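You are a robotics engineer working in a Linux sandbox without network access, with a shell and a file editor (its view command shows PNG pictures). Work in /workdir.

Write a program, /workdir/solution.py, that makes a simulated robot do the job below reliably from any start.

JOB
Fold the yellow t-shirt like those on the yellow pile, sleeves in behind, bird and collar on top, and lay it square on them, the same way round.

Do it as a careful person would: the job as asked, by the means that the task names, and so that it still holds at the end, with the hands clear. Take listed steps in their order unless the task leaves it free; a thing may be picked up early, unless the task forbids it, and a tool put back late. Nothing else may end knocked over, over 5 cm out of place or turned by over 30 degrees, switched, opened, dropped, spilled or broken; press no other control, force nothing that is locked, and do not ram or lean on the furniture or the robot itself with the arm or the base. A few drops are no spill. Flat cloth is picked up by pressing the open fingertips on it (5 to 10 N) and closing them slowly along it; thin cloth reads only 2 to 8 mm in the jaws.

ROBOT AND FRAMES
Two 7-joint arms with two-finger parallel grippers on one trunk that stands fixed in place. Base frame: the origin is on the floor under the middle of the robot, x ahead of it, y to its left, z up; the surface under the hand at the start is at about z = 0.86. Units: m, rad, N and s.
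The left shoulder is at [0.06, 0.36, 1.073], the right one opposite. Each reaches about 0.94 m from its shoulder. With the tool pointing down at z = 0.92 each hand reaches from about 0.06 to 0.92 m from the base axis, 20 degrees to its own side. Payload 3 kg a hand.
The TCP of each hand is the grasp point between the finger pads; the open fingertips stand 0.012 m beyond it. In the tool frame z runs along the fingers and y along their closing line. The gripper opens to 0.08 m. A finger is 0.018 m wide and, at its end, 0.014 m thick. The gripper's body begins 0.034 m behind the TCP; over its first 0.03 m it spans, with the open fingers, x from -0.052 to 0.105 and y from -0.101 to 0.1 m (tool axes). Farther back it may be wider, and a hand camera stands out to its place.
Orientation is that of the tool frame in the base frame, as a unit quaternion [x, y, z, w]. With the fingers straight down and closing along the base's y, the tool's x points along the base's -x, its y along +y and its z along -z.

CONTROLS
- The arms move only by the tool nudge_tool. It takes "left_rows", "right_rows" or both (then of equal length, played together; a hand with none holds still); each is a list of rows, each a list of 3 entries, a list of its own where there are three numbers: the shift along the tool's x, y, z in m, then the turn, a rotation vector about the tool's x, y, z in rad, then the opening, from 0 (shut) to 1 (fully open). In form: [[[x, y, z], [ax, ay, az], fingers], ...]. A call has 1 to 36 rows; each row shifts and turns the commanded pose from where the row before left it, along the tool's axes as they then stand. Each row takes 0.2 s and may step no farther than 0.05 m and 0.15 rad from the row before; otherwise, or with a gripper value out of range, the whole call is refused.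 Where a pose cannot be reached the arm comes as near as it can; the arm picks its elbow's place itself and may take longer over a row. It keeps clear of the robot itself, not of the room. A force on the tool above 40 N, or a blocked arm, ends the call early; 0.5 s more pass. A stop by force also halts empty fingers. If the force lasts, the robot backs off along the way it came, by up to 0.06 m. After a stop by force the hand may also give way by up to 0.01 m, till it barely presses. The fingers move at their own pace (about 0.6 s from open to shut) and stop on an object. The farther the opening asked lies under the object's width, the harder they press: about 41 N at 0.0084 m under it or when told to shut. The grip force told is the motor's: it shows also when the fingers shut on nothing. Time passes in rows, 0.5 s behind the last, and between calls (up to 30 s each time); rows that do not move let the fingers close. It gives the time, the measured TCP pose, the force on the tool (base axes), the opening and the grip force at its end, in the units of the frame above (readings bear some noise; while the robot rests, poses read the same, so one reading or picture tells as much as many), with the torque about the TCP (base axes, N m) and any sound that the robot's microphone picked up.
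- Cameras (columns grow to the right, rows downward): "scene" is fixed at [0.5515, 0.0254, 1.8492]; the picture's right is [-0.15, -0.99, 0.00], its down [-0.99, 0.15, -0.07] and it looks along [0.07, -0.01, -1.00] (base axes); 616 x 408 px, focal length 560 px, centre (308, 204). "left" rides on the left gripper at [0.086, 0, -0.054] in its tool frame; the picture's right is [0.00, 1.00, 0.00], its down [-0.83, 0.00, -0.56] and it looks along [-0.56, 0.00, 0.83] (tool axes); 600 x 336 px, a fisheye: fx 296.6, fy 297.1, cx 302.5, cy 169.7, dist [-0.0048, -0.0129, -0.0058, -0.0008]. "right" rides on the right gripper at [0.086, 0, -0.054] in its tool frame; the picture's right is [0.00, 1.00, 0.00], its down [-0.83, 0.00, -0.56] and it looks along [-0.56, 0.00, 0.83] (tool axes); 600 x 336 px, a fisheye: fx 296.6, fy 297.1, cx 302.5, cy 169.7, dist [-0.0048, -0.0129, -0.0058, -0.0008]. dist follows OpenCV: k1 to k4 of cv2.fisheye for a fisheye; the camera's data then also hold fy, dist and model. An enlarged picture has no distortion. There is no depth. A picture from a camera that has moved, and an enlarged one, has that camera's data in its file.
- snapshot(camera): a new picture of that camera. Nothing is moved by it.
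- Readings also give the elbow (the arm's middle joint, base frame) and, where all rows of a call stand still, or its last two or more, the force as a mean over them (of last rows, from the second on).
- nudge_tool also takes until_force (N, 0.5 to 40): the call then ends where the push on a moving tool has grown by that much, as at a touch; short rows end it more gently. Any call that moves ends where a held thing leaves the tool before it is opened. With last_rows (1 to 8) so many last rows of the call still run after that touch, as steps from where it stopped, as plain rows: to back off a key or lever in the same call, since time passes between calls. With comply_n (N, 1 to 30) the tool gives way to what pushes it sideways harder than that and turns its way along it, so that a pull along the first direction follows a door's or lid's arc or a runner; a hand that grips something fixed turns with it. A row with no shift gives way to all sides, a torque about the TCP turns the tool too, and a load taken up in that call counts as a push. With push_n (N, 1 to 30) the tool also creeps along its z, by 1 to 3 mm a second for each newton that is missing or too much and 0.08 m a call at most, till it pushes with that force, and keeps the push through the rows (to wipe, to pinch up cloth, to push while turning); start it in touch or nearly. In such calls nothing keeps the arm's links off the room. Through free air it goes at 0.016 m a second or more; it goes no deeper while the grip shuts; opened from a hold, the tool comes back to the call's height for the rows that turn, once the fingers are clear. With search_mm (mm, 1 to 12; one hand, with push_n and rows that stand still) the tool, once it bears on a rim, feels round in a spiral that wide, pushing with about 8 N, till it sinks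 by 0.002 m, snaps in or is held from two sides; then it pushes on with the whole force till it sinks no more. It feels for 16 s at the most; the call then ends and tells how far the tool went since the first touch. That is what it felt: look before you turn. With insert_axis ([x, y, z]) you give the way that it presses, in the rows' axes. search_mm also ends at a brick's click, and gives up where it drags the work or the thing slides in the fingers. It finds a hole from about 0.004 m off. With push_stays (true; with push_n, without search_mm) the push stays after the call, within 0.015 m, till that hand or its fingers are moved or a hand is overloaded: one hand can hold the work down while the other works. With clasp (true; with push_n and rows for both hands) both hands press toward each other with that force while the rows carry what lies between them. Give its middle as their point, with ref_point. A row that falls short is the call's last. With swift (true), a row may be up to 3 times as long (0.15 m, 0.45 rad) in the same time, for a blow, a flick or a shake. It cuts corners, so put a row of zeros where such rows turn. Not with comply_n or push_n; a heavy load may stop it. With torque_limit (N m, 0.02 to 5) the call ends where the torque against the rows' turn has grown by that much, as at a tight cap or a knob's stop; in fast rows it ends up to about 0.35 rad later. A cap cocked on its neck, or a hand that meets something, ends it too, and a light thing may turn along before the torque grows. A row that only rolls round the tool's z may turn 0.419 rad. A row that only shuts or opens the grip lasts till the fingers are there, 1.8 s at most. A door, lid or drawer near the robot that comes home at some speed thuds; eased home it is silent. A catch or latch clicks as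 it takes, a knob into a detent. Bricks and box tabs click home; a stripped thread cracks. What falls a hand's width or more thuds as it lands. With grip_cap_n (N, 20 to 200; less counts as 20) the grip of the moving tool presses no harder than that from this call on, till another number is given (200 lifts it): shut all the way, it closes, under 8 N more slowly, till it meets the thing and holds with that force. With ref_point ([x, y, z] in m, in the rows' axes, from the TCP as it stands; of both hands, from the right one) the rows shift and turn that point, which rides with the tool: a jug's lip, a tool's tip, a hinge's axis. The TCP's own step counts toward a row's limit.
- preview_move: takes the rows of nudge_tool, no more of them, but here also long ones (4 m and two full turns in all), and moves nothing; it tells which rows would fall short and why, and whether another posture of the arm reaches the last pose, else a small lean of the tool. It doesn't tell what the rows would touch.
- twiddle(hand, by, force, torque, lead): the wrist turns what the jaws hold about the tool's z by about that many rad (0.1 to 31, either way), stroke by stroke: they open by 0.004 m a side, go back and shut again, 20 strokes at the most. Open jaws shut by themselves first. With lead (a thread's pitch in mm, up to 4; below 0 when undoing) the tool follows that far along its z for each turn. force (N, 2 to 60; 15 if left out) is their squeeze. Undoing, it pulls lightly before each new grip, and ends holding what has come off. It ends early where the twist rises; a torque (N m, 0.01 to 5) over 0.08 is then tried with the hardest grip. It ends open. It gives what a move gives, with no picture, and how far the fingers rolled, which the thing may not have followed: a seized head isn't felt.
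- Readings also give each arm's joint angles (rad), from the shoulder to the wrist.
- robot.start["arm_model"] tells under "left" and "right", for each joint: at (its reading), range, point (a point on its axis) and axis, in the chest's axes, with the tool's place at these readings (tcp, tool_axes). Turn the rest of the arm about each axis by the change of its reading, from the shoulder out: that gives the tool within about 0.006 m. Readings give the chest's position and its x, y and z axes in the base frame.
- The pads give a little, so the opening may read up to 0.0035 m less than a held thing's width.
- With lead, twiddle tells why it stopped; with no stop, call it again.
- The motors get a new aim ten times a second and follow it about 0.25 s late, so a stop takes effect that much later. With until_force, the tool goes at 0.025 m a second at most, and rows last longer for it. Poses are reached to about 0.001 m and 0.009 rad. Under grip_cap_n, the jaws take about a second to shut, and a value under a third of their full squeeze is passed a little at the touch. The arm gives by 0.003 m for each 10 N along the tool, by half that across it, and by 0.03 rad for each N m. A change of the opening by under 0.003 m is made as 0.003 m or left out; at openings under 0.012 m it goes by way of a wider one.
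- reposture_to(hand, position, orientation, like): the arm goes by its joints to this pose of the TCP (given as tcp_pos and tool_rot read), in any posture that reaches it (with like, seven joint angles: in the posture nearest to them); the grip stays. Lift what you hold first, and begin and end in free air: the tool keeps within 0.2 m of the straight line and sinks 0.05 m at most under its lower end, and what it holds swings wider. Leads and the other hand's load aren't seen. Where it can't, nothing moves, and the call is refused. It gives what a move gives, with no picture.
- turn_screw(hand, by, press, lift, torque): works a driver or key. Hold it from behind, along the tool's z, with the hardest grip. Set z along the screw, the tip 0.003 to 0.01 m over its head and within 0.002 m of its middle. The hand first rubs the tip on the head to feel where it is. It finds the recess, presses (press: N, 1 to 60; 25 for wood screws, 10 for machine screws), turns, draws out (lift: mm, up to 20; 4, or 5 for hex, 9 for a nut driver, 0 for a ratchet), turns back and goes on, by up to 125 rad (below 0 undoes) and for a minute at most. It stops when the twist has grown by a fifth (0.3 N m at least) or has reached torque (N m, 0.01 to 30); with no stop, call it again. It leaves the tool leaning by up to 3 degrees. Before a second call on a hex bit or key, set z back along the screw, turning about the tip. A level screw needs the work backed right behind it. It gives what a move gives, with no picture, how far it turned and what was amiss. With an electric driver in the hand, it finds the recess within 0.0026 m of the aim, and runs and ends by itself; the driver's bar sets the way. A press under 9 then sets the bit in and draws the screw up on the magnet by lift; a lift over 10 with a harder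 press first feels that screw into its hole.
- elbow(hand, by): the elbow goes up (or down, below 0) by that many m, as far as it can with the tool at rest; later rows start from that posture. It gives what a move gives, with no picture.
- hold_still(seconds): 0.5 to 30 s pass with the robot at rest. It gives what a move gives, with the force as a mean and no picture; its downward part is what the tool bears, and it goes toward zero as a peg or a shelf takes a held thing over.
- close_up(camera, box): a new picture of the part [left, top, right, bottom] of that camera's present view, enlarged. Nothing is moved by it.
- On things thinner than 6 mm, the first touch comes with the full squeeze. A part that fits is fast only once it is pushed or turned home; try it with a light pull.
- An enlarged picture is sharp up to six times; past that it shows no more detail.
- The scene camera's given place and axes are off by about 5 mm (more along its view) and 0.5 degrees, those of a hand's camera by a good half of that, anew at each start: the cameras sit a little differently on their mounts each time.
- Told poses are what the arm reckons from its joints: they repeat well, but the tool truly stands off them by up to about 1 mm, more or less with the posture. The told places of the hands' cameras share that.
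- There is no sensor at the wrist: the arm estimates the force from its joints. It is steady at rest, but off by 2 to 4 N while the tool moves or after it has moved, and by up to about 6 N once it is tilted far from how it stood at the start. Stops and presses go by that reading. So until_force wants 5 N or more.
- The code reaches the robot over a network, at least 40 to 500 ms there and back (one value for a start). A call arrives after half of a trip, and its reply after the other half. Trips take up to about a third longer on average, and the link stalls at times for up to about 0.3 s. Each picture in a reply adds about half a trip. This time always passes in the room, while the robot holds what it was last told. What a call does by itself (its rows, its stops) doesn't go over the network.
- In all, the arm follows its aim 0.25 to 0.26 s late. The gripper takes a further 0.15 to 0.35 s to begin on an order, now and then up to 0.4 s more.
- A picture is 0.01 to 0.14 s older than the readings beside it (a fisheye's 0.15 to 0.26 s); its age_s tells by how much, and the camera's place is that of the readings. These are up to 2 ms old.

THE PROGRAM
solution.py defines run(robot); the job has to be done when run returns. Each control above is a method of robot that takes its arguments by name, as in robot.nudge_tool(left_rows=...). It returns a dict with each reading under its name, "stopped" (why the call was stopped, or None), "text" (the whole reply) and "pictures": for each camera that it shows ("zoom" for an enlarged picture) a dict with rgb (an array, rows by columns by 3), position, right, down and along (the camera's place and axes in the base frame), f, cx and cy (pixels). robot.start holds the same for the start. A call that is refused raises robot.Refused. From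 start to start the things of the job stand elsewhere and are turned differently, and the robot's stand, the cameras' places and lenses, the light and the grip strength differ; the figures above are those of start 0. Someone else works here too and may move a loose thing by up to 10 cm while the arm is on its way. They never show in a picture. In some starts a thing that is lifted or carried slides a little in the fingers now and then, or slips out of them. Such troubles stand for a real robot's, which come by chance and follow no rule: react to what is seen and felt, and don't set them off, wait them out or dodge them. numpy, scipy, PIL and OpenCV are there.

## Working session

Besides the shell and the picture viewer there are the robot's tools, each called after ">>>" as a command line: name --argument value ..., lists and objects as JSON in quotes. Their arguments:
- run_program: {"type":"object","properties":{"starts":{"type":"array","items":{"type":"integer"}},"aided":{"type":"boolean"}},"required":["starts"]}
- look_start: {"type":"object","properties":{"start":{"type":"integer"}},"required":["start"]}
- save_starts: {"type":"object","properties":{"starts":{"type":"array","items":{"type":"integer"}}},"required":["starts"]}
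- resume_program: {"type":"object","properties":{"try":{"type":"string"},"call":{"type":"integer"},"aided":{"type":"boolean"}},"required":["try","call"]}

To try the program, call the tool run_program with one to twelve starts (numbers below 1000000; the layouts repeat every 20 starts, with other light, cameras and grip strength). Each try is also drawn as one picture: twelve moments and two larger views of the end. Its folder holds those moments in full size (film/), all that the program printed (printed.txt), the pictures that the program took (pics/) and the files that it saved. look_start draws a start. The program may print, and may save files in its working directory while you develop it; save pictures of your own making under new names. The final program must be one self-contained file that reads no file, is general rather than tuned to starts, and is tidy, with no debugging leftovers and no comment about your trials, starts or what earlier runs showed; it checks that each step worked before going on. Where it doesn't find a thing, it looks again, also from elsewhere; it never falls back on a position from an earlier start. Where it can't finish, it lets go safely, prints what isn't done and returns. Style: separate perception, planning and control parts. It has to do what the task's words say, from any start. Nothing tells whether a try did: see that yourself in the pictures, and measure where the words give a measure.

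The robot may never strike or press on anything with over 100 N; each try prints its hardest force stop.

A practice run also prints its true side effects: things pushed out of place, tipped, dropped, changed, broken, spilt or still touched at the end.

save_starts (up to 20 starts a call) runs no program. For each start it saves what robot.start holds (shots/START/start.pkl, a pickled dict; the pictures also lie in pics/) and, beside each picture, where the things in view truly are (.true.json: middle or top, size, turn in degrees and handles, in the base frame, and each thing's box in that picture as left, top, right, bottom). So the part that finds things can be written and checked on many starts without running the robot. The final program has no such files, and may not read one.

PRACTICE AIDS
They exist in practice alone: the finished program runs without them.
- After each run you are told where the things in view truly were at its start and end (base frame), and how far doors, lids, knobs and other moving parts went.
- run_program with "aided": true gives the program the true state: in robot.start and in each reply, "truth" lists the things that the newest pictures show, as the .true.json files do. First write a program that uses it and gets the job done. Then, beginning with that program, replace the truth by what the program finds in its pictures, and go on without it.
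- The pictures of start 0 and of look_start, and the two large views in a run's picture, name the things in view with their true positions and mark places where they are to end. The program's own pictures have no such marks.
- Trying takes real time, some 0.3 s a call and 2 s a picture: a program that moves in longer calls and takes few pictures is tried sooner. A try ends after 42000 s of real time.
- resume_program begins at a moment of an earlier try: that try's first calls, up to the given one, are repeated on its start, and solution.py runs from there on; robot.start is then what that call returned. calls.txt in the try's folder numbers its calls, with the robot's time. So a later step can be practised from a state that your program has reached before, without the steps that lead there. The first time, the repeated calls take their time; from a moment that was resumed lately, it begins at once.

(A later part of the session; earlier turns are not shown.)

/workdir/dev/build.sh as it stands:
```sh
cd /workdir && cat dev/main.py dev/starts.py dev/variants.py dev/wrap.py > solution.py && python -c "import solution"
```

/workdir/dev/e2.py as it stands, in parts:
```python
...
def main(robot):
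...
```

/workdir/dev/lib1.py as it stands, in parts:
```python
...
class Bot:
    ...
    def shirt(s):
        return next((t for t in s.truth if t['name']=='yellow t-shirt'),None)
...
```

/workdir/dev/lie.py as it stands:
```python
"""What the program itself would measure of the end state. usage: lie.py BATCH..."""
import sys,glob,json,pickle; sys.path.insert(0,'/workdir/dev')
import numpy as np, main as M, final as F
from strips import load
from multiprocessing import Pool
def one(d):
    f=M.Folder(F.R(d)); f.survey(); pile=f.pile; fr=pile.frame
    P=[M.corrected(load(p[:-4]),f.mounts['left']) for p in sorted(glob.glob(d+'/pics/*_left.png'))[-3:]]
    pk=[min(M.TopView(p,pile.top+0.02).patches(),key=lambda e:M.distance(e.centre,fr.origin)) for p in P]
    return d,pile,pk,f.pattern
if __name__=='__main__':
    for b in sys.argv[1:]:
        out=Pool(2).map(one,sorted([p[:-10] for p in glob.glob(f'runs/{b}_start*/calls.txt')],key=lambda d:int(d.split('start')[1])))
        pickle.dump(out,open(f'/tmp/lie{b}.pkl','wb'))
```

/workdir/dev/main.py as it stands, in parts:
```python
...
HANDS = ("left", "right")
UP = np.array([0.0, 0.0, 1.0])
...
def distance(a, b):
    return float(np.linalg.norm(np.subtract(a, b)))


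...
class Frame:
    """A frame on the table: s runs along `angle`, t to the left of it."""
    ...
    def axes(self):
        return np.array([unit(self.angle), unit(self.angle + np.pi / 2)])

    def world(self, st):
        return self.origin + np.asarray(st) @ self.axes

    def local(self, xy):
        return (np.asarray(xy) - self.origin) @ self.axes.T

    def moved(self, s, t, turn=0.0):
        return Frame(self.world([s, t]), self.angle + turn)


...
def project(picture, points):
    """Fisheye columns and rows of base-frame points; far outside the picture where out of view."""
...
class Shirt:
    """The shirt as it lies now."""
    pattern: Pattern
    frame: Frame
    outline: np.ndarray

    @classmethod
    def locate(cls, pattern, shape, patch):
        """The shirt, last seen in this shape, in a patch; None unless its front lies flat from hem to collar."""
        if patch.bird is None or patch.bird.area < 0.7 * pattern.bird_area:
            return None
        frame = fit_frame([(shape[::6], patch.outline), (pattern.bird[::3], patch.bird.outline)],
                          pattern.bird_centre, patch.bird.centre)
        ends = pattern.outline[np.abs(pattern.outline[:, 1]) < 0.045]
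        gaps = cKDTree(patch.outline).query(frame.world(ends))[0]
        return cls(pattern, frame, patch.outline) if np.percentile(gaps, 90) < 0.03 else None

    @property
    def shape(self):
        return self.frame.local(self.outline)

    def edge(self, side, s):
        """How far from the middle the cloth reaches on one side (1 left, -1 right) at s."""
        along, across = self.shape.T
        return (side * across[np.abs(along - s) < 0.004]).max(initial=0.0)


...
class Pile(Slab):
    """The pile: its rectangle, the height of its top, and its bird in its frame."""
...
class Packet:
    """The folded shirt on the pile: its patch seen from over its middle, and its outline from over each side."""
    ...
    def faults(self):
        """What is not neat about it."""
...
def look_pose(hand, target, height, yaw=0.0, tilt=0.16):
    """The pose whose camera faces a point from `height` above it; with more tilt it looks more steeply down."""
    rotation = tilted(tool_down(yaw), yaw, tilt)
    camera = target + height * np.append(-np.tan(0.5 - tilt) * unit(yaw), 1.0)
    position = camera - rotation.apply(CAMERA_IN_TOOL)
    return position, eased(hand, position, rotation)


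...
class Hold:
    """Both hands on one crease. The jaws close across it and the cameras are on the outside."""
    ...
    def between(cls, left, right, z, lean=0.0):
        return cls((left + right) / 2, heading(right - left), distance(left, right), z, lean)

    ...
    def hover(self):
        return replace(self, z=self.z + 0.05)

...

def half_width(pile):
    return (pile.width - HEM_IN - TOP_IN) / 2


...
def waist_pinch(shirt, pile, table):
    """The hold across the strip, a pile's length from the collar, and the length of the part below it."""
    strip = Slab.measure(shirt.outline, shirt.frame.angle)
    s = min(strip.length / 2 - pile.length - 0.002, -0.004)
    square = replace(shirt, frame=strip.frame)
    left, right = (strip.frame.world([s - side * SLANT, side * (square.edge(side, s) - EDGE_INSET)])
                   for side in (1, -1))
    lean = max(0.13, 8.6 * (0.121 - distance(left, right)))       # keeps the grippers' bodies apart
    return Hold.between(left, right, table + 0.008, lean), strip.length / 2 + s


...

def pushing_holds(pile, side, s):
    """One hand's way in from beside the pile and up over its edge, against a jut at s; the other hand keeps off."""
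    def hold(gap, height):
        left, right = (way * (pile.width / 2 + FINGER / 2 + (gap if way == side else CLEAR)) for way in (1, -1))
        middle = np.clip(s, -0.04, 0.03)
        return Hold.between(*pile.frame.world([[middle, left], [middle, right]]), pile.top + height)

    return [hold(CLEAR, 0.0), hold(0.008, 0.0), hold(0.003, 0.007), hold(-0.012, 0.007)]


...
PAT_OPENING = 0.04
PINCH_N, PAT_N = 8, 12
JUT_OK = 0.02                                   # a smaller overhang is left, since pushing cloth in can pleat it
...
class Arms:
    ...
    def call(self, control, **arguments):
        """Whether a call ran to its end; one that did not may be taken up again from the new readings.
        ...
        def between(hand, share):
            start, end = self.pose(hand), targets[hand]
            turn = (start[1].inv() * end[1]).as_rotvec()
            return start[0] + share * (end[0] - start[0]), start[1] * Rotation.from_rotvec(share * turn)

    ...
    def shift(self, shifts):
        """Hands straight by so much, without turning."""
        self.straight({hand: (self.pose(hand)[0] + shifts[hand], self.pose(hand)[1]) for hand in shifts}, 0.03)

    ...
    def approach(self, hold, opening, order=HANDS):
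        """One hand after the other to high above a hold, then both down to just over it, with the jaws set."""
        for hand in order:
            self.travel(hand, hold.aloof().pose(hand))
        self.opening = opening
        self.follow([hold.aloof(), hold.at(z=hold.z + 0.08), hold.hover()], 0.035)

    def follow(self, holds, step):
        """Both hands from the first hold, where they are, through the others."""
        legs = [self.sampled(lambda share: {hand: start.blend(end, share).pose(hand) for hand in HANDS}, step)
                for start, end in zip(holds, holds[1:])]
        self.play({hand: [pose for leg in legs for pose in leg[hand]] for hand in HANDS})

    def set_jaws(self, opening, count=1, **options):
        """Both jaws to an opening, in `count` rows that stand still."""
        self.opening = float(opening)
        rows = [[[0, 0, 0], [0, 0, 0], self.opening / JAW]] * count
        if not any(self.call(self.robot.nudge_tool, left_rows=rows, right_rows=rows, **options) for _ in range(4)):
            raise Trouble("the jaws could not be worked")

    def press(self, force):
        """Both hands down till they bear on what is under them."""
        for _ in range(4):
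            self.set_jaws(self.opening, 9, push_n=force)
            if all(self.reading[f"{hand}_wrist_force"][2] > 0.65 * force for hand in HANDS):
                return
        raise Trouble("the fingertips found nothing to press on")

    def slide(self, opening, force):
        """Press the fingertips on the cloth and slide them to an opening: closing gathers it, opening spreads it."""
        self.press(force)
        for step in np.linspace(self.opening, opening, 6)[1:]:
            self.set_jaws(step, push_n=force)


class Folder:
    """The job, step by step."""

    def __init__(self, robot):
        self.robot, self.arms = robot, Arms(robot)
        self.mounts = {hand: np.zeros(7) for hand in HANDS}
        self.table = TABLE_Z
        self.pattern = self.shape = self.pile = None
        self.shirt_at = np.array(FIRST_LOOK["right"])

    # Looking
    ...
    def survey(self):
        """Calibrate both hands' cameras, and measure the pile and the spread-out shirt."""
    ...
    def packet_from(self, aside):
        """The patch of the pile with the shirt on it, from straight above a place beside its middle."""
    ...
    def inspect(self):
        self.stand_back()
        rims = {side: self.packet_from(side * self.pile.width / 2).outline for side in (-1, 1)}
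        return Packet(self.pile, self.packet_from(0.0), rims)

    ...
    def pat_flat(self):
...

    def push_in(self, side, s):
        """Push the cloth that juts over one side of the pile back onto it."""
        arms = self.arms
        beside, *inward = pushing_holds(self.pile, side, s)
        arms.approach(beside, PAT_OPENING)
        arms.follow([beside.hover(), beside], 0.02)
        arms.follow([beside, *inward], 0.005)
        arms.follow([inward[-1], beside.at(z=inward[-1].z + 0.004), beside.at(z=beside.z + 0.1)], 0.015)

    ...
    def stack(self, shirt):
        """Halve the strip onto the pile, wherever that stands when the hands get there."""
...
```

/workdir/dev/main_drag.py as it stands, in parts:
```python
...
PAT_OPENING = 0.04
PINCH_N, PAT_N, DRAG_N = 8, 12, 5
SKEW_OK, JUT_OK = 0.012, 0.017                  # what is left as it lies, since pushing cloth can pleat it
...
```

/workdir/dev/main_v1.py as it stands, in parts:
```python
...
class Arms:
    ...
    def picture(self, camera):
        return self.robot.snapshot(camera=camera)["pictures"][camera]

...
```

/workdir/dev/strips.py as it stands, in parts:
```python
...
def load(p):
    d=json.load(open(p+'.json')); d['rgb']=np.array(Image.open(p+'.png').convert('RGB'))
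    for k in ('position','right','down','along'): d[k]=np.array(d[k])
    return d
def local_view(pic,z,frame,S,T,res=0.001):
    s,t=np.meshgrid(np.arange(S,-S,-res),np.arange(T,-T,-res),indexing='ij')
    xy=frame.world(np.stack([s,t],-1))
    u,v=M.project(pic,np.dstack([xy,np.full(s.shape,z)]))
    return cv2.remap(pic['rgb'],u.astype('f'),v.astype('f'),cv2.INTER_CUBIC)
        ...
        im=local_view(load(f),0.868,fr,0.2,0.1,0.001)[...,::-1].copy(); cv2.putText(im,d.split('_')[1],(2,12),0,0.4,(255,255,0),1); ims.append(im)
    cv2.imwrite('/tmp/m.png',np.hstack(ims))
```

```bash
cd /workdir; ls runs | tail -60 | tr '\n' ' '; echo; diff dev/main_relay.py dev/main_v10.py | cut -c1-200 | head -120; echo; cat dev/wrap.py | cut -c1-200; echo; cat dev/collar.py | cut -c1-220
```

```text
029_start243 029_start246 029_start247 029_start248 029_start250 029_start251 029_start252 029_start254 029_start259 030_start264 030_start265 030_start269 030_start273 030_start275 030_start276 030_start277 030_start278 030_start284 030_start289 031_start275 032_start275 033_start275 034_start278 035_start278 036_start275 037_start278 038_start300 038_start301 038_start302 038_start303 038_start306 038_start307 038_start308 038_start310 038_start311 038_start312 038_start315 038_start318 039_start324 039_start325 039_start327 039_start328 039_start329 039_start332 039_start333 039_start334 039_start335 039_start336 039_start337 039_start339 040_start340 040_start341 040_start342 040_start343 040_start345 040_start346 040_start350 040_start351 040_start357 040_start358 
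7c7
< from dataclasses import dataclass, fields, replace
---
> from dataclasses import astuple, dataclass, replace
160,161c160,161
<                 yield cells, Blob(corner + CELL * max(contours, key=len)[:, 0, ::-1], corner + CELL * centres[label][::-1],
<                                   area, not (cells & hidden).any())
---
>                 outline = corner + CELL * max(contours, key=len)[:, 0, ::-1]
>                 yield cells, Blob(outline, corner + CELL * centres[label][::-1], area, not (cells & hidden).any())
170c170,171
<         return [replace(blob, bird=next(iter(self.birds(cells)), None)) for cells, blob in self.blobs(self.cloth, 0.008)]
---
>         return [replace(blob, bird=next(iter(self.birds(cells)), None))
>                 for cells, blob in self.blobs(self.cloth, 0.008)]
176c177
<         depth = CELL * (cv2.distanceTransform(inside, cv2.DIST_L2, 3) + cv2.distanceTransform(1 - inside, cv2.DIST_L2, 3))
---
>         depth = CELL * sum(cv2.distanceTransform(part, cv2.DIST_L2, 3) for part in (inside, 1 - inside))
180a182,187
> def polish(cost, start, steps):
>     """The least of a cost near `start`, searched with first steps of these sizes."""
>     simplex = start + np.vstack([np.zeros(len(steps)), np.diag(steps)])
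>     return optimize.minimize(cost, start, method="Nelder-Mead", options={"initial_simplex": simplex, "xatol": 2e-4})
> 
> 
193c200,201
<         return sum(np.minimum(np.hypot(tree.query(frame.world(points))[0], 0.002), 0.01).sum() for points, tree in trees)
---
>         gaps = np.concatenate([tree.query(frame.world(points))[0] for points, tree in trees])
>         return np.minimum(np.hypot(gaps, 0.002), 0.01).sum()
196,197c204
<     simplex = start + np.vstack([np.zeros(3), np.diag([0.004, 0.004, 0.03])])
<     return posed(optimize.minimize(cost, start, method="Nelder-Mead", options={"initial_simplex": simplex, "xatol": 2e-4}).x)
---
>     return posed(polish(cost, start, [0.004, 0.004, 0.03]).x)
225,226c232
<         fit = optimize.minimize(lopsidedness, [best, 0], method="Nelder-Mead",
<                                 options={"initial_simplex": [[best, 0], [best + 0.01, 0], [best, 0.002]], "xatol": 2e-4})
---
>         fit = polish(lopsidedness, np.array([best, 0]), [0.01, 0.002])
232c238,239
<         return cls(frame.local(patch.outline), frame.local(patch.bird.outline), frame.local(patch.bird.centre), patch.bird.area)
---
>         bird = patch.bird
>         return cls(frame.local(patch.outline), frame.local(bird.outline), frame.local(bird.centre), bird.area)
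297a305,309
>     def overhangs(self, outline):
>         """How far an outline reaches over the collar end, the other end, the left side and the right side."""
>         s, t = self.frame.local(outline).T
>         return np.array([s.max(), -s.min(), t.max(), -t.min()]) - np.repeat([self.length, self.width], 2) / 2
> 
318c330,331
<         return cls(frame, slab.length, slab.width, view.z, frame.local(bird.outline), frame.local(bird.centre), bird.area)
---
>         return cls(frame, slab.length, slab.width, view.z,
>                    frame.local(bird.outline), frame.local(bird.centre), bird.area)
334,351c347,378
< def faults(packet, rims, pile):
<     """What is not neat about the folded shirt on the pile, from its patch and its outlines seen over each side."""
<     def overhangs(slab, outline):
<         s, t = slab.frame.local(outline).T
<         return np.array([s.max(), -s.min(), t.max(), -t.min()]) - np.repeat([slab.length, slab.width], 2) / 2
< 
<     own = Slab.measure(packet.outline, pile.frame.angle)
<     over_pile = overhangs(pile, packet.outline)
<     bird = packet.bird
<     checks = {
<         "its edges are off the pile's": np.abs(over_pile).max() > 0.025,
<         "its size is not the pile's": np.abs(over_pile[::2] + over_pile[1::2]).max() > 0.025,
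<         "something sticks out": overhangs(own, packet.outline).max() > 0.015,
<         "something hangs over the pile's side": any(overhangs(pile, rim)[2:].max() > 0.025 for rim in rims),
<         "its bird is creased or out of place": bird is None or bird.area < 0.85 * pile.bird_area
<         or distance(pile.frame.local(bird.centre), pile.bird_centre) > 0.025,
<     }
<     return [fault for fault, found in checks.items() if found]
---
> @dataclass
> class Packet:
>     """The folded shirt on the pile: its patch seen from over its middle, and its outline from over each side."""
>     pile: Pile
>     patch: Blob
>     rims: dict
> 
>     @property
>     def skew(self):
>         """How far to the left of the pile's middle the collar lies, by its two tips."""
>         s, t = self.pile.frame.local(self.patch.outline).T
>         return np.mean([t[np.argmax(np.where(side * t > 0, s, -1.0))] for side in (1, -1)])
> 
>     @property
>     def jut(self):
>         """The farthest that the cloth reaches over a side of the pile: by how much, on which side and at which s."""
>         return max((side * t - self.pile.width / 2, side, s)
>                    for side, rim in self.rims.items() for s, t in self.pile.frame.local(rim))
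> 
>     def faults(self):
>         """What is not neat about it."""
>         pile, outline, bird = self.pile, self.patch.outline, self.patch.bird
>         over_pile = pile.overhangs(outline)
>         checks = {
>             "its edges are off the pile's": max(np.abs(over_pile).max(), self.jut[0]) > 0.025,
>             "its size is not the pile's": np.abs(over_pile[::2] + over_pile[1::2]).max() > 0.025,
>             "something sticks out": Slab.measure(outline, pile.frame.angle).overhangs(outline).max() > 0.015,
>             "its collar is off the middle": abs(self.skew) > 0.018,
>             "its bird is creased or out of place": bird is None or bird.area < 0.85 * pile.bird_area
>             or distance(pile.frame.local(bird.centre), pile.bird_centre) > 0.025,
>         }
>         return [fault for fault, found in checks.items() if found]
356a384,385
> FINGER = 0.018              # a finger's width
> CLEAR = 0.04                # from the pile's side to a finger that comes down beside it
362c391,392
< HEM_IN, TOP_IN = 0.005, 0.008   # of a side crease from the pile's edge; it rolls outward while the shirt hangs
---
> SLANT, AIM_OFF = 0.0015, 0.025  # of the waist's pinches and of the last swing, against the collar's drift to the left
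> HEM_IN, TOP_IN = 0.003, 0.011   # of a side crease from the pile's edge; it rolls outward while the shirt hangs
408,409c438,440
<     return [look_pose(hand, mark + [0, aside, 0], height, inward * yaw, tilt) for aside, height, yaw, tilt in (
<         (0.14, 0.3, 0.0, 0.16), (-0.14, 0.3, 0.0, 0.16), (0.0, 0.26, 0.0, 0.42), (0.0, 0.22, 1.4, -0.25), (0.0, 0.26, 2.6, 0.16))]



# ======== development wrapper
import time as _time, traceback as _tb, re as _re
_log = None
_count = {}
DRY = False
PEEK = True
BLIND = True
BLIND_ON = False
def note(*things):
    with np.printoptions(precision=4, suppress=True, legacy='1.25'):
        print('##', _re.sub(r'(\d\.\d{4})\d+', r'\1', ' '.join(str(t) for t in things)), file=_log, flush=True)
class _Proxy:
    def __init__(s, r): s._r = r; s.start = r.start; s.Refused = r.Refused; s.t0 = _time.time(); s.n = 0
    def __getattr__(s, name):
        f = getattr(s._r, name)
        def g(**kw):
            try: l = f(**kw)
            except s.Refused as e:
                note('REFUSED', name, kw.get('hand'), kw.get('position'), e); raise
            s.n += 1
            extra = {k: (len(v) if k.endswith('rows') else v) for k, v in kw.items() if k not in ('position', 'orientation', 'like') and (k != 'right_rows' or 'left_rows' not in kw)}
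            line = '%d %s %s real=%.0f' % (s.n, name, extra, _time.time() - s.t0)
            move = name not in ('snapshot', 'close_up')
            if 'left_tcp_pos' in l and move:
                line += ' t=%.1f ' % l['t'] + ' '.join('%s %s Fz%.1f w%.4f' % (h[0], np.round(l[h + '_tcp_pos'], 4).tolist(), l[h + '_wrist_force'][2], l[h + '_gripper_width']) for h in HANDS)
            print(line, file=_log)
            for ln in l['text'].split('\n'):
                if not ln.startswith(('t:', 'left_', 'right_', 'chest', 'left joints allow', 'right joints allow', 'pictures')) and move: print('    NOTE', ln[:300], file=_log)
            if 'left_joint angles' in l and move: print('    Q', l['left_joint angles'], l['right_joint angles'], file=_log)
            if l.get('truth') and not move:
                for t in l['truth']:
                    if t['name'] == 'yellow t-shirt': print('    TRUTH', {k: t[k] for k in ('corners', 'own_corners', 'neck', 'top_z', 'centre')}, file=_log)
            _log.flush()
            return l
        return g
def _save(p, name):
    _count[name] = _count.get(name, 0) + 1
    cv2.imwrite('p%d_%s.jpg' % (_count[name], name), np.ascontiguousarray(p['rgb'][..., ::-1]), [1, 92])
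def _after(owner, name, hook):
    space = owner if isinstance(owner, dict) else None
    old = space[name] if space else getattr(owner, name)
    def new(*a, **k):
        r = old(*a, **k); hook(r, *a); return r
    if space: space[name] = new
    else: setattr(owner, name, new)
def _shot(self, hand, name): _save(self.robot.snapshot(camera=hand)['pictures'][hand], name)
def _sides(self):
    a, c = self.arms, self.pile.frame.origin
    try:
        for hand, sg, dy in (('left', 1, 0.17), ('right', -1, -0.19)):
            pose = (np.array([c[0], c[1] + dy, 1.05]), tilted(tool_down(-sg * np.pi / 2), sg * np.pi / 2, 0.45))
            a.travel(hand, pose); a.shift({hand: np.array([0, 0, -0.08])}); _shot(self, hand, 'side_' + hand); a.shift({hand: [0, 0.04 * sg, 0.1]})
        self.stand_back()
    except Trouble as e: note('sides', e)
PAT = None
def _pat(f):
    a, pile = f.arms, f.pile
    R = tool_down(pile.frame.angle); a.opening = 0.03
    P = lambda s, z: (np.append(pile.frame.world([s, 0]), pile.top + z + TIP), R)
    a.travel('left', P(PAT[0], 0.15))
    for s in PAT:
        a.straight({'left': P(s, 0.05)}, 0.03); a.straight({'left': P(s, 0.028)}, 0.02)
        a.nudge(left_rows=[[[0, 0, 0], [0, 0, 0], a.opening / JAW]] * 10, push_n=12)
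        a.straight({'left': P(s, 0.05)}, 0.02)
    a.straight({'left': P(s, 0.15)}, 0.03)
def _hooks():
    G = globals()
    _after(G, 'calibrate', lambda r, s, h: note('calib', len(s), *r))
    _after(Folder, 'measure_pile', lambda r, f, *a: note('pile', f.pile.frame, f.pile.length, f.pile.width, f.pile.top, f.pile.bird_centre, f.pile.bird_area))
    _after(Folder, 'survey', lambda r, f: note('pattern', f.pattern.outline[:, 0].max(), f.pattern.sleeve_reach, f.pattern.bird_centre, f.pattern.bird_area))
    _after(Folder, 'look', lambda r, f: note('look', r.frame, [[round(1000 * r.edge(sd, s)) for s in (0.02, 0.1, 0.18, 0.25, 0.31)] for sd in (1, -1)]))
    if BLIND:
        gp = Folder.glimpse_pile; calls = []
        def glimpse(f):
            calls.append(1); r = gp(f); return r if len(calls) > 1 else []
        Folder.glimpse_pile = lambda f: glimpse(f) if BLIND_ON else gp(f)
    _after(TopView, 'mismatch', lambda r, *a: note('mismatch', r))
    _after(Pile, 'placed_by', lambda r, p, v: note('placed_by', r and (p.frame.local(r.frame.origin), wrap(r.frame.angle - p.frame.angle), p.shift_to(r))))
    _after(Folder, 'pinch', lambda r, f, *a: note('pinched', '%.1f/%.1f' % tuple(1000 * f.arms.reading[h + '_gripper_width'] for h in HANDS)))
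    _after(G, 'waist_pinch', lambda r, sh, *a: note('strip', Slab.measure(sh.outline, sh.frame.angle), r))
    _after(G, 'faults', lambda r, pk, rims, pile: note('end', r, Slab.measure(pk.outline, pile.frame.angle), pile.frame.local(pk.outline).min(0), pile.frame.local(pk.outline).max(0), pk.bird and pile.
    if PEEK and not DRY:
        old = Folder.inspect
        def inspect(self):
            try: old(self)
            finally:
                _sides(self)
                if PAT:
                    _pat(self)
                    try: old(self)
                    finally: _sides(self)
        Folder.inspect = inspect
def _dry(robot):
    """Plays the whole job 3 cm above the cloth."""
    f = Folder(robot); f.survey(); shirt = f.look(); f.table += 0.03; f.pile.top += 0.02
    Arms.press = lambda s, f: None; Arms.least_width = lambda s: 0.005; Arms.gather = lambda s, f: s.set_jaws(0)
    mm = TopView.mismatch; TopView.mismatch = lambda s, o: 0.0
    Pile.placed_by = lambda s, v: None
    def step(name, fn):
        try: fn(); note('dry ok', name)
        except Trouble as e:
            print(name, e); note('dry FAIL', name, e); f.let_go()
        f.stand_back()
    shirt = replace(shirt, frame=Frame(shirt.frame.origin + DRY, shirt.frame.angle))
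    side = leading_side(shirt)
    end = turning_fold(shirt, f.pile, f.table, SIDE_OPENING).drape[-1]
    step('op1', lambda: f.fold_side(shirt, [1, -1]))
    fr = Frame(end.at(-0.012).centre + [0, DRY[1] / 2], end.angle + (0 if side == 1 else np.pi)).moved(-END_INSET - end.span / 2, -side * half_width(f.pile))
    o = f.pattern.outline.copy(); o[:, 1] = o[:, 1].clip(-0.07, 0.07)
    shirt = Shirt(f.pattern, fr, fr.world(o))
    step('op2', lambda: f.fold_side(shirt, [-side]))
    step('op1b', lambda: f.fold_side(shirt, [side]))
    step('op3', lambda: f.stack(shirt))
_real_run = run
def run(robot):
    global _log
    _log = open('log.txt', 'w')
    globals().update(_VARIANTS.get('all', {}))
    def pick(r, f):
        n = min(_PILES, key=lambda n: distance(_PILES[n][:2], f.pile.frame.origin) + 0.15 * abs(_PILES[n][2] - f.pile.frame.angle))
        globals().update(_VARIANTS.get(n, {})); note('variant', n, _VARIANTS.get(n), '[')
    _after(Folder, 'survey', pick)
    _hooks()
    try: (_dry if DRY else _real_run)(_Proxy(robot))
    except Exception:
        _tb.print_exc(file=_log); print(_tb.format_exc()[-300:])
    _log.close()

"""Collar tips of the end states. usage: collar.py BATCH..."""
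import sys,glob,re,json; sys.path.insert(0,'dev')
import numpy as np, cv2, main as M
from strips import load
from multiprocessing import Pool
def one(d):
    n=int(d.split('start')[1])%20
    T=json.load(open(f'shots/{n}/pics/000_left.true.json'))['things']+json.load(open(f'shots/{n}/pics/000_scene.true.json'))['things']
    pl=max([x for x in T if x['name'].startswith('folded')],key=lambda x:x['centre'][2]); fr=M.Frame(np.array(pl['centre'][:2]),np.radians(pl['yaw']+90))
    pics=sorted(glob.glob(d+'/pics/*_left.png'))
    try:
        L=open(d+'/log.txt').read()
        if '## end' not in L: return None
        cal=np.array(re.search(r'## calib \d \[(.*?)\]',L)[1].split(),float); k=L[:L.find('## end')].count("snapshot {'camera': 'left'}")
    except FileNotFoundError:
        import final
        f=M.Folder(final.R(d)); f.survey(); cal=f.mounts['left']; k=len(pics)-1
    e=min(M.TopView(M.corrected(load(pics[k][:-4]),cal),0.922).patches(),key=lambda e:M.distance(e.centre,fr.origin))
    st=fr.local(e.outline); tips=[]
    for side in (1,-1):
        q=st[(side*st[:,1]>0.015)&(side*st[:,1]<0.068)]; tips.append(q[np.argmax(q[:,0])])
    edges=[[st[np.abs(st[:,0]-s)<0.003,1].max(),st[np.abs(st[:,0]-s)<0.003,1].min()] for s in (-0.07,0.0,0.05)]
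    return d[5:].replace('_start',' '),'A' if n in (0,2,3,4,5,7,9,10,15,16,19) else 'T',1000*np.r_[np.mean(tips,0)[1],tips[0][0]-tips[1][0],tips[0][1]-tips[1][1],fr.local(e.bird.centre)[1],np.ravel(edges),np.mean(edges,1
if __name__=='__main__':
  for run in sys.argv[1:]:
    R=[r for r in Pool(2).map(one,sorted(glob.glob(f'runs/{run}_start*'),key=lambda d:int(d.split('start')[1]))) if r]
    f=lambda a:' '.join('%4d'%round(x) for x in a)
    print(' '*11+'neck  ds  gap bird | fold l r  mid l r  top l r | centres')
    for r in R: print(r[0].ljust(8),r[1],f(r[2]))
    for k in 'AT':
        a=[r[2] for r in R if r[1]==k]
        if a: print('mean    ',k,f(np.mean(a,0)),' sd neck %.1f'%np.std(a,0)[0])
```

```bash
cd /workdir; for d in runs/03[1-7]_*; do echo "== $d: $(ls $d | tr '\n' ' ')"; cat $d/printed.txt | cut -c1-250 | head -14; grep -v "_b.b85decode" $d/solution.py | sed -n '/^def run(robot)/,$p' | tail -n +16 | cut -c1-170 | tail -22 | head -0; done; python dev/collar.py 038 039 2>&1 | tail -40
```

```text
== runs/031_start275: calls.txt film.png printed.txt solution.py 
pressed [(np.float64(0.013), [-0.4, 1.0, 3.6]), (np.float64(0.011), [0.1, -0.6, 4.5])]
dragged [(np.float64(0.0109), [0.5, -4.8, 8.0]), (np.float64(0.0113), [0.8, -2.1, 3.5])]
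== runs/032_start275: calls.txt film.png printed.txt solution.py 
jogged 0.1584577620069189 0.9057731525582858 [(array([0.0354, 0.0884]), [-1.4, 4.4, -0.1]), (array([ 0.0355, -0.0902]), [1.5, -2.7, 0.7])]
== runs/033_start275: calls.txt film.png printed.txt solution.py 
jogged 0.1584577620069189 0.9057731525582858 [(array([0.0352, 0.0749]), [-0.8, 1.3, -0.7]), (array([ 0.0337, -0.0768]), [0.0, 0.0, -0.4])]
== runs/034_start278: calls.txt film.png printed.txt solution.py 
jogged 0.15834578435199348 0.9048582425167566 [(array([0.0343, 0.0751]), [-1.0, 0.4, -1.6]), (array([ 0.0335, -0.0756]), [2.0, -1.2, 1.6])]
== runs/035_start278: calls.txt film.png printed.txt solution.py 
jogged 0.15834578435199348 0.9048582425167566 [(array([0.0295, 0.074 ]), [0.0, -0.6, -1.8]), (array([ 0.0303, -0.1084]), [3.3, -0.9, 0.2])]
== runs/036_start275: calls.txt film.png printed.txt solution.py 
skew -20 jut [15. -1. 48.] faults ['its collar is off the middle']
skew -2 jut [24.  1. 59.] faults []
skew -11 jut [15.  1. 22.] faults []
== runs/037_start278: calls.txt film film.png pics printed.txt solution.py 
skew -3 jut [22.  1. 55.] faults []
skew -6 jut [13.  1. 49.] faults []
           neck  ds  gap bird | fold l r  mid l r  top l r | centres
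038 300  A   -9    6   84   -1   76  -72   74  -77   77  -85    2   -2   -4
038 301  T   11   -2   82    3   77  -68   86  -70   94  -68    5    8   13
038 302  A   -8    3   88   -1   77  -70   81  -75   94  -82    4    3    6
038 303  A   -2    0   87    1   77  -71   80  -74   88  -76    3    3    6
038 306  T   -5   -1   78   -4   70  -65   71  -73   76  -80    3   -1   -2
038 307  A   -9    6   88   -3   76  -74   88  -82   94  -84    1    3    5
038 308  T   -7    2   89   -2   76  -72   82  -81   92  -90    2    1    1
038 310  A   -1    4   85   -2   72  -67   72  -73   76  -78    3    0   -1
038 311  T   -2    0   81    1   81  -78   80  -80   84  -84    1    0    0
038 312  T    5    0   82    5   83  -70   82  -78   84  -85    6    2   -1
038 315  A    4   -7   86   -4   66  -68   74  -74   80  -72   -1    0    4
038 318  T   -6    6   84    0   75  -69   77  -77   83  -79    3    0    2
mean     A   -4    2   86   -1   74  -70   78  -76   85  -80    2    1    3  sd neck 5.1
mean     T   -1    1   83    1   77  -70   80  -76   86  -81    3    2    2  sd neck 6.7
           neck  ds  gap bird | fold l r  mid l r  top l r | centres
039 324  A    4    2   73   -8   68  -77   73  -80   77  -81   -5   -3   -2
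039 325  A   10    4   88    9   76  -65   86  -71   94  -81    6    7    6
039 327  A   -8    8   84    3   80  -64   76  -76   81  -81    8    0    0
039 328  T   -2    3   89   -1   75  -69   87  -74   94  -80    3    6    7
039 329  A   13    3   57    6   78  -65   80  -71   87  -73    7    4    7
039 332  T    3   13   54    2   80  -63   75  -70   74  -76    9    2   -1
039 333  T   -1    4   86    4   78  -63   76  -74   81  -84    7    1   -1
039 334  T    7    3   85    2   72  -65   75  -73   80  -71    4    1    4
039 335  A   -6    0   87    0   72  -71   79  -83   90  -92    0   -2   -1
039 336  A    0    0   89    1   73  -71   75  -77   74  -80    1   -1   -3
039 337  T    2    4   84    1   78  -67   87  -75   87  -81    6    6    3
039 339  A    2   -2   87   -2   77  -72   82  -73   89  -75    3    4    7
mean     A    2    2   81    1   75  -69   79  -76   85  -80    3    1    2  sd neck 7.0
mean     T    2    5   80    2   77  -66   80  -73   83  -78    6    3    2  sd neck 3.2
```

```bash
cd /workdir; ls /tmp/lie*.pkl; [ -f /tmp/lie039.pkl ] || python dev/lie.py 039; [ -f /tmp/lie038.pkl ] || python dev/lie.py 038; cat > dev/necks.py <<'E'
"""Collar ends enlarged, with outlines. usage: necks.py BATCH..."""
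import sys,glob,pickle; sys.path.insert(0,'/workdir/dev')
import numpy as np, cv2, main as M
from strips import load, local_view
ims=[]
for b in sys.argv[1:]:
  for d,pile,pk,pat in pickle.load(open(f'/tmp/lie{b}.pkl','rb')):
    p=load(sorted(glob.glob(d+'/pics/*_left.png'))[-1][:-4]); fr=pile.frame.moved(0.05,0); r=0.0007
    im=local_view(p,pile.top+0.02,fr,0.06,0.11,r)[...,::-1].copy()
    g=im.astype('f'); g=np.clip((g-g.mean())*1.3+140,0,255).astype('u1')
    for s,t in fr.local(pk[2].outline):
        y,x=int((0.06-s)/r),int((0.11-t)/r)
        if 0<=y<g.shape[0] and 0<=x<g.shape[1]: g[y,x]=(255,0,0)
    cv2.putText(g,d[5:].replace('_start',' '),(2,12),0,0.45,(255,255,255),1); ims.append(g)
while len(ims)%5: ims.append(np.zeros_like(ims[0]))
cv2.imwrite('/tmp/m.png',np.vstack([np.hstack(ims[i:i+5]) for i in range(0,len(ims),5)]))
E
python dev/necks.py 038 039 040
```

```text
/tmp/lie023.pkl
/tmp/lie029.pkl
/tmp/lie030.pkl
/tmp/lie038.pkl
/tmp/lie039.pkl
/tmp/lie040.pkl
```

View /tmp/m.png

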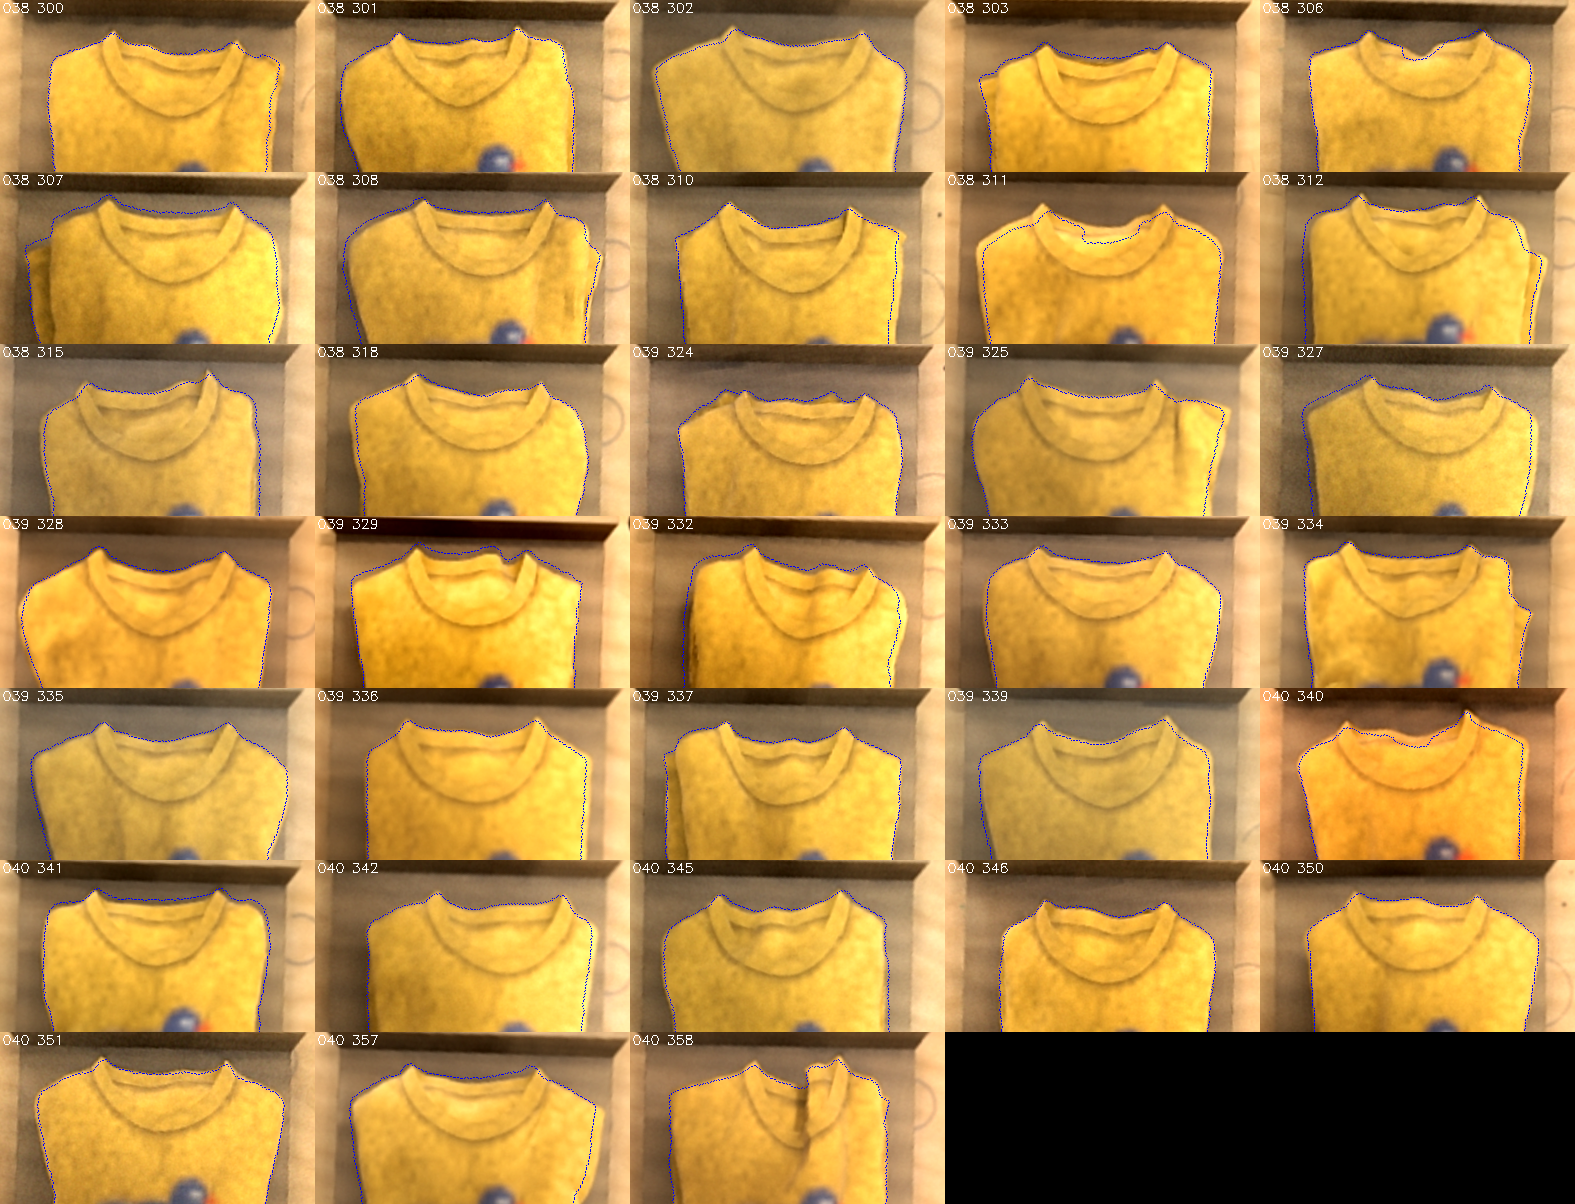

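```bash
cd /workdir; cp dev/main.py dev/main_v11.py; python - <<'E'
s=open('dev/main.py').read()
def rep(a,b):
    global s
    assert s.count(a)==1,a
    s=s.replace(a,b)
rep('''@dataclass
class Pattern:''','''def collar_tips(shape):
    """The t of the collar's left and right tips: the outermost peaks of an outline whose s points to the collar."""
    s, t = shape.T
    return t[[np.argmax(np.where(side * t > 0, s + 0.18 * side * t, -1.0)) for side in (1, -1)]]


@dataclass
class Pattern:''')
rep('''    pile: Pile
    patch: Blob
    rims: dict

    @property
    def skew(self):
        """How far to the left of the pile's middle the collar lies, by its two tips."""
        s, t = self.pile.frame.local(self.patch.outline).T
        return np.mean([t[np.argmax(np.where(side * t > 0, s, -1.0))] for side in (1, -1)])
''','''    pattern: Pattern
    pile: Pile
    patch: Blob
    rims: dict

    @property
    def tips(self):
        return collar_tips(self.pile.frame.local(self.patch.outline))

    @property
    def skew(self):
        """How far to the left of the pile's middle the collar lies."""
        return self.tips.mean()

    @property
    def pleat(self):
        """How much narrower the collar is than on the spread-out shirt."""
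        return np.ptp(collar_tips(self.pattern.outline)) - np.ptp(self.tips)
''')
rep('''            "its collar is off the middle": abs(self.skew) > 0.018,
''','''            "its collar is off the middle": abs(self.skew) > 0.018,
            "its collar is pleated": self.pleat > 0.018,
''')
rep('''return Packet(self.pile, self.packet_from(0.0), rims)''','''return Packet(self.pattern, self.pile, self.packet_from(0.0), rims)''')
rep('''def pushing_holds(''','''def collar_drag(packet):
    """The fingertips on the shoulders beside the collar, and each hand's shift that spreads and centres it."""
    pile, tips = packet.pile, packet.tips
    left, right = (pile.frame.world([0.22 * pile.length, t]) for t in tips + [0.012, -0.012])
    shifts = np.array([0.5, -0.5]) * packet.pleat - packet.skew
    return (Hold.between(left, right, pile.top + 0.028, lean_for(distance(left, right))),
            {hand: np.append(shift * pile.frame.axes[1], 0) for hand, shift in zip(HANDS, shifts)})


def pushing_holds(''')
rep('''    lean = max(0.13, 8.6 * (0.121 - distance(left, right)))       # keeps the grippers' bodies apart
    return Hold.between(left, right, table + 0.008, lean), strip.length / 2 + s''','''    return Hold.between(left, right, table + 0.008, lean_for(distance(left, right))), strip.length / 2 + s''')
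rep('''def half_width(pile):''','''def lean_for(span):
    """The lean that keeps the grippers' bodies apart."""
    return max(0.13, 8.6 * (0.121 - span))


def half_width(pile):''')
rep('''            self.set_jaws(step, push_n=force)

''','''            self.set_jaws(step, push_n=force)

    def drag(self, shifts, force):
        """Press the fingertips on the cloth and shift the hands, which takes it along."""
        self.press(force)
        rows = {}
        for hand in HANDS:
            position, rotation = self.pose(hand)
            track = [(position + share * shifts[hand], rotation) for share in np.linspace(0, 1, 9)[1:]]
            rows[f"{hand}_rows"] = self.rows(hand, track)
        self.call(self.robot.nudge_tool, push_n=force, **rows)

''')
rep("PINCH_N, PAT_N = 8, 12","PINCH_N, PAT_N, DRAG_N = 8, 12, 5")
rep('''    def push_in(self''','''    def draw_collar(self, packet):
        arms = self.arms
        hold, shifts = collar_drag(packet)
        arms.approach(hold, PAT_OPENING)
        arms.follow([hold.hover(), hold], 0.025)
        arms.drag(shifts, DRAG_N)
        arms.shift(dict.fromkeys(HANDS, 0.04 * UP))

    def push_in(self''')
open('dev/main.py','w').write(s)
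E
cat > /tmp/t2.py <<'E'
import sys,pickle,time; sys.path.insert(0,'/workdir/dev')
import numpy as np, main as M
for b in sys.argv[1:]:
  for d,pile,pk,pat in pickle.load(open(f'/tmp/lie{b}.pkl','rb')):
    p=M.Packet(pat,pile,pk[2],{-1:pk[0].outline,1:pk[1].outline})
    print(d[5:],'flat %3.0f skew %4.0f pleat %3.0f'%(1000*np.ptp(M.collar_tips(pat.outline)),1000*p.skew,1000*p.pleat),np.round(np.array(p.jut)*[1000,1,1000]),p.faults())
E
cp /tmp/t2.py dev/measures.py; python /tmp/t2.py 023 029 030 038 039 040
cat > dev/exp.py <<'E'
"""Builds solution.py = main + the surveyed state of some tries + an experiment. usage: exp.py EXPERIMENT.py RUN..."""
import sys,pickle,os; sys.path.insert(0,'/workdir/dev')
import numpy as np, main as M, final
S=[]
for r in sys.argv[2:]:
    c=f'/tmp/st_{r}.pkl'
    if not os.path.exists(c):
        f=M.Folder(final.R('runs/'+r)); f.survey(); p=f.pile; q=f.pattern; R=lambda a:np.round(a,5).tolist()
        pickle.dump(dict(name=r,mounts={h:R(f.mounts[h]) for h in M.HANDS},pile=[R(p.frame.origin),R(p.frame.angle),R(p.length),R(p.width),R(p.top),R(p.bird),R(p.bird_centre),float(p.bird_area)],
          pattern=[R(q.outline),R(q.bird),R(q.bird_centre),float(q.bird_area)]),open(c,'wb'))
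    S.append(pickle.load(open(c,'rb')))
open('solution.py','w').write(open('dev/main.py').read()+'\n_S = %r\n'%S+'''
def _restore(robot):
    f = Folder(robot); A = np.array
    def off(S):
        pose = look_pose("left", np.append(S['pile'][0], S['pile'][4] + 0.02), 0.28, tilt=0.42)
        return distance(pose[0], robot.start['left_tcp_pos'])
    S = min(_S, key=off); print(S['name'])
    f.mounts = {h: A(v) for h, v in S['mounts'].items()}
    p = S['pile']; f.pile = Pile(Frame(A(p[0]), p[1]), p[2], p[3], p[4], A(p[5]), A(p[6]), p[7])
    q = S['pattern']; f.pattern = Pattern(A(q[0]), A(q[1]), A(q[2]), q[3]); f.shirt_at = A([0.62, -0.12])
    old = f.inspect; views = []; sheet = []; oldview = f.view
    f.view = lambda h, z: views.append(oldview(h, z)) or views[-1]
    def top(v):
        s, t = np.meshgrid(np.arange(0.12, -0.12, -0.0008), np.arange(0.12, -0.12, -0.0008), indexing='ij')
        u, w = project(v.picture, np.dstack([f.pile.frame.world(np.stack([s, t], -1)), np.full(s.shape, v.z)]))
        im = cv2.remap(v.picture['rgb'], u.astype('f'), w.astype('f'), cv2.INTER_CUBIC)[..., ::-1].copy()
        a, b = int(0.089 / 0.0008), int(0.0815 / 0.0008); cv2.rectangle(im, (150 - b, 150 - a), (150 + b, 150 + a), (255, 255, 255), 1)
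        return im
    def inspect():
        p = old()
        print('tips', np.round(1000 * p.tips), 'skew %.0f pleat %.0f' % (1000 * p.skew, 1000 * p.pleat), 'jut', np.round(A(p.jut) * [1000, 1, 1000]), p.faults())
        r, l, m = map(top, views[-3:]); sheet.append(np.vstack([m, np.hstack([l[:, :150], r[:, 150:]])])); cv2.imwrite('sheet.png', np.hstack(sheet))
        return p
    f.inspect = inspect
    return f
'''+open(sys.argv[1]).read())
E
cat > dev/e_drag.py <<'E'
def run(robot):
    f = _restore(robot)
    p = f.inspect(); f.draw_collar(p); f.inspect(); f.pat_flat(); f.inspect()
E
python dev/exp.py dev/e_drag.py 040_start358 040_start342 && python -c "import solution"; tail -1 runs/040_start342/calls.txt
```

```text
023_start141 flat  92 skew    4 pleat   7 [ 5.  1. 35.] []
023_start142 flat  93 skew   19 pleat   4 [14.  1. 44.] ['its collar is off the middle']
023_start144 flat  93 skew    3 pleat   5 [ 5.  1. 13.] []
023_start146 flat  94 skew    2 pleat  10 [11.  1. 38.] []
023_start148 flat  94 skew    4 pleat  19 [10. -1. 38.] ["its edges are off the pile's", 'its collar is pleated']
023_start149 flat  93 skew   -1 pleat  10 [ 5.  1. -0.] []
023_start152 flat  92 skew    4 pleat  19 [11.  1. 38.] ['its collar is pleated']
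023_start154 flat  93 skew   21 pleat  10 [12.  1. 56.] ['its collar is off the middle']
023_start155 flat  93 skew    4 pleat   6 [15.  1. 48.] []
023_start157 flat  91 skew   15 pleat   5 [19.  1. 33.] []
023_start158 flat  93 skew   -1 pleat  12 [ 7.  1. 49.] []
023_start160 flat  92 skew   13 pleat   9 [ 5.  1. 11.] []
029_start240 flat  92 skew   -1 pleat   4 [10. -1. 47.] []
029_start241 flat  93 skew  -10 pleat   7 [12. -1. 48.] []
029_start242 flat  93 skew    1 pleat   5 [ 6.  1. 11.] []
029_start243 flat  95 skew    3 pleat  10 [ 4.  1. 25.] []
029_start246 flat  92 skew   -3 pleat  10 [ 8.  1. 26.] []
029_start247 flat  93 skew   -0 pleat   7 [ 5.  1. 11.] []
029_start248 flat  92 skew    2 pleat   9 [ 7. -1. 56.] []
029_start250 flat  92 skew   -1 pleat   5 [ 8. -1. 49.] []
029_start251 flat  93 skew   -0 pleat  14 [ 6.  1. 16.] []
029_start252 flat  93 skew  -10 pleat   7 [15.  1. 51.] []
029_start254 flat  93 skew   -6 pleat   8 [16. -1. 52.] []
029_start259 flat  93 skew  -15 pleat  10 [ 9. -1. 53.] []
030_start264 flat  93 skew    3 pleat   6 [ 8.  1. 49.] []
030_start265 flat  93 skew    2 pleat  10 [ 9. -1. 50.] []
030_start269 flat  94 skew  -12 pleat  12 [ 9. -1. 62.] []
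030_start273 flat  93 skew   -3 pleat   5 [ 8. -1. 56.] []
030_start275 flat  92 skew  -20 pleat   7 [15. -1. 52.] ['its collar is off the middle']
030_start276 flat  91 skew   -1 pleat  -0 [ 8. -1. 43.] []
030_start277 flat  91 skew  -11 pleat   5 [6. 1. 9.] []
030_start278 flat  92 skew   -3 pleat   9 [22.  1. 55.] []
030_start284 flat  93 skew    3 pleat   4 [ 8. -1. 55.] []
030_start289 flat  92 skew  -12 pleat   6 [ 8. -1. 60.] []
038_start300 flat  93 skew  -11 pleat   7 [10. -1. 63.] []
038_start301 flat  93 skew    9 pleat   9 [19.  1. 43.] []
038_start302 flat  93 skew   -9 pleat   2 [14.  1. 57.] []
038_start303 flat  93 skew   -3 pleat   7 [ 9.  1. 54.] []
038_start306 flat  94 skew   -5 pleat  15 [ 6.  1. 11.] []
038_start307 flat  92 skew   -9 pleat   3 [15.  1. 54.] []
038_start308 flat  93 skew   -8 pleat   6 [15.  1. 51.] []
038_start310 flat  92 skew   -1 pleat   6 [ 6.  1. 28.] []
038_start311 flat  93 skew   -4 pleat  14 [ 9.  1. 46.] []
038_start312 flat  93 skew    1 pleat  12 [ 9. -1. 47.] []
038_start315 flat  93 skew    4 pleat   8 [ 5.  1. 17.] []
038_start318 flat  92 skew   -6 pleat   8 [ 5.  1. 57.] []
039_start324 flat  92 skew   -6 pleat  -5 [ 5. -1. 33.] []
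039_start325 flat  93 skew    7 pleat   5 [16.  1. 42.] []
039_start327 flat  93 skew   -7 pleat   7 [ 6.  1. 12.] []
039_start328 flat  93 skew   -4 pleat   3 [19.  1. 41.] []
039_start329 flat  93 skew   -1 pleat  16 [ 9.  1. 46.] []
039_start332 flat  92 skew  -14 pleat  12 [ 5.  1. 14.] []
039_start333 flat  94 skew   -2 pleat   8 [10.  1. 44.] []
039_start334 flat  92 skew    8 pleat   6 [ 5.  1. 11.] []
039_start335 flat  91 skew   -6 pleat   4 [14. -1. 46.] []
039_start336 flat  92 skew    0 pleat   2 [ 5. -1. 58.] []
039_start337 flat  92 skew    1 pleat   8 [10.  1. -1.] []
039_start339 flat  93 skew    1 pleat   6 [ 6.  1. 37.] []
040_start340 flat  92 skew    7 pleat   8 [ 8.  1. 57.] []
040_start341 flat  94 skew   -2 pleat   7 [ 4.  1. 27.] []
040_start342 flat  92 skew  -19 pleat   4 [ 9. -1. 53.] ['its collar is off the middle']
040_start345 flat  93 skew    4 pleat   5 [10.  1. 38.] []
040_start346 flat  93 skew   -2 pleat  10 [ 4.  1. 10.] []
040_start350 flat  92 skew   -1 pleat   9 [12. -1. 54.] []
040_start351 flat  94 skew   -7 pleat   8 [12. -1. 54.] []
040_start357 flat  92 skew   -0 pleat   5 [12.  1. 51.] []
040_start358 flat  93 skew   -6 pleat  35 [8. 1. 9.] ['its collar is pleated']
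136 238.3 s nudge_tool
```

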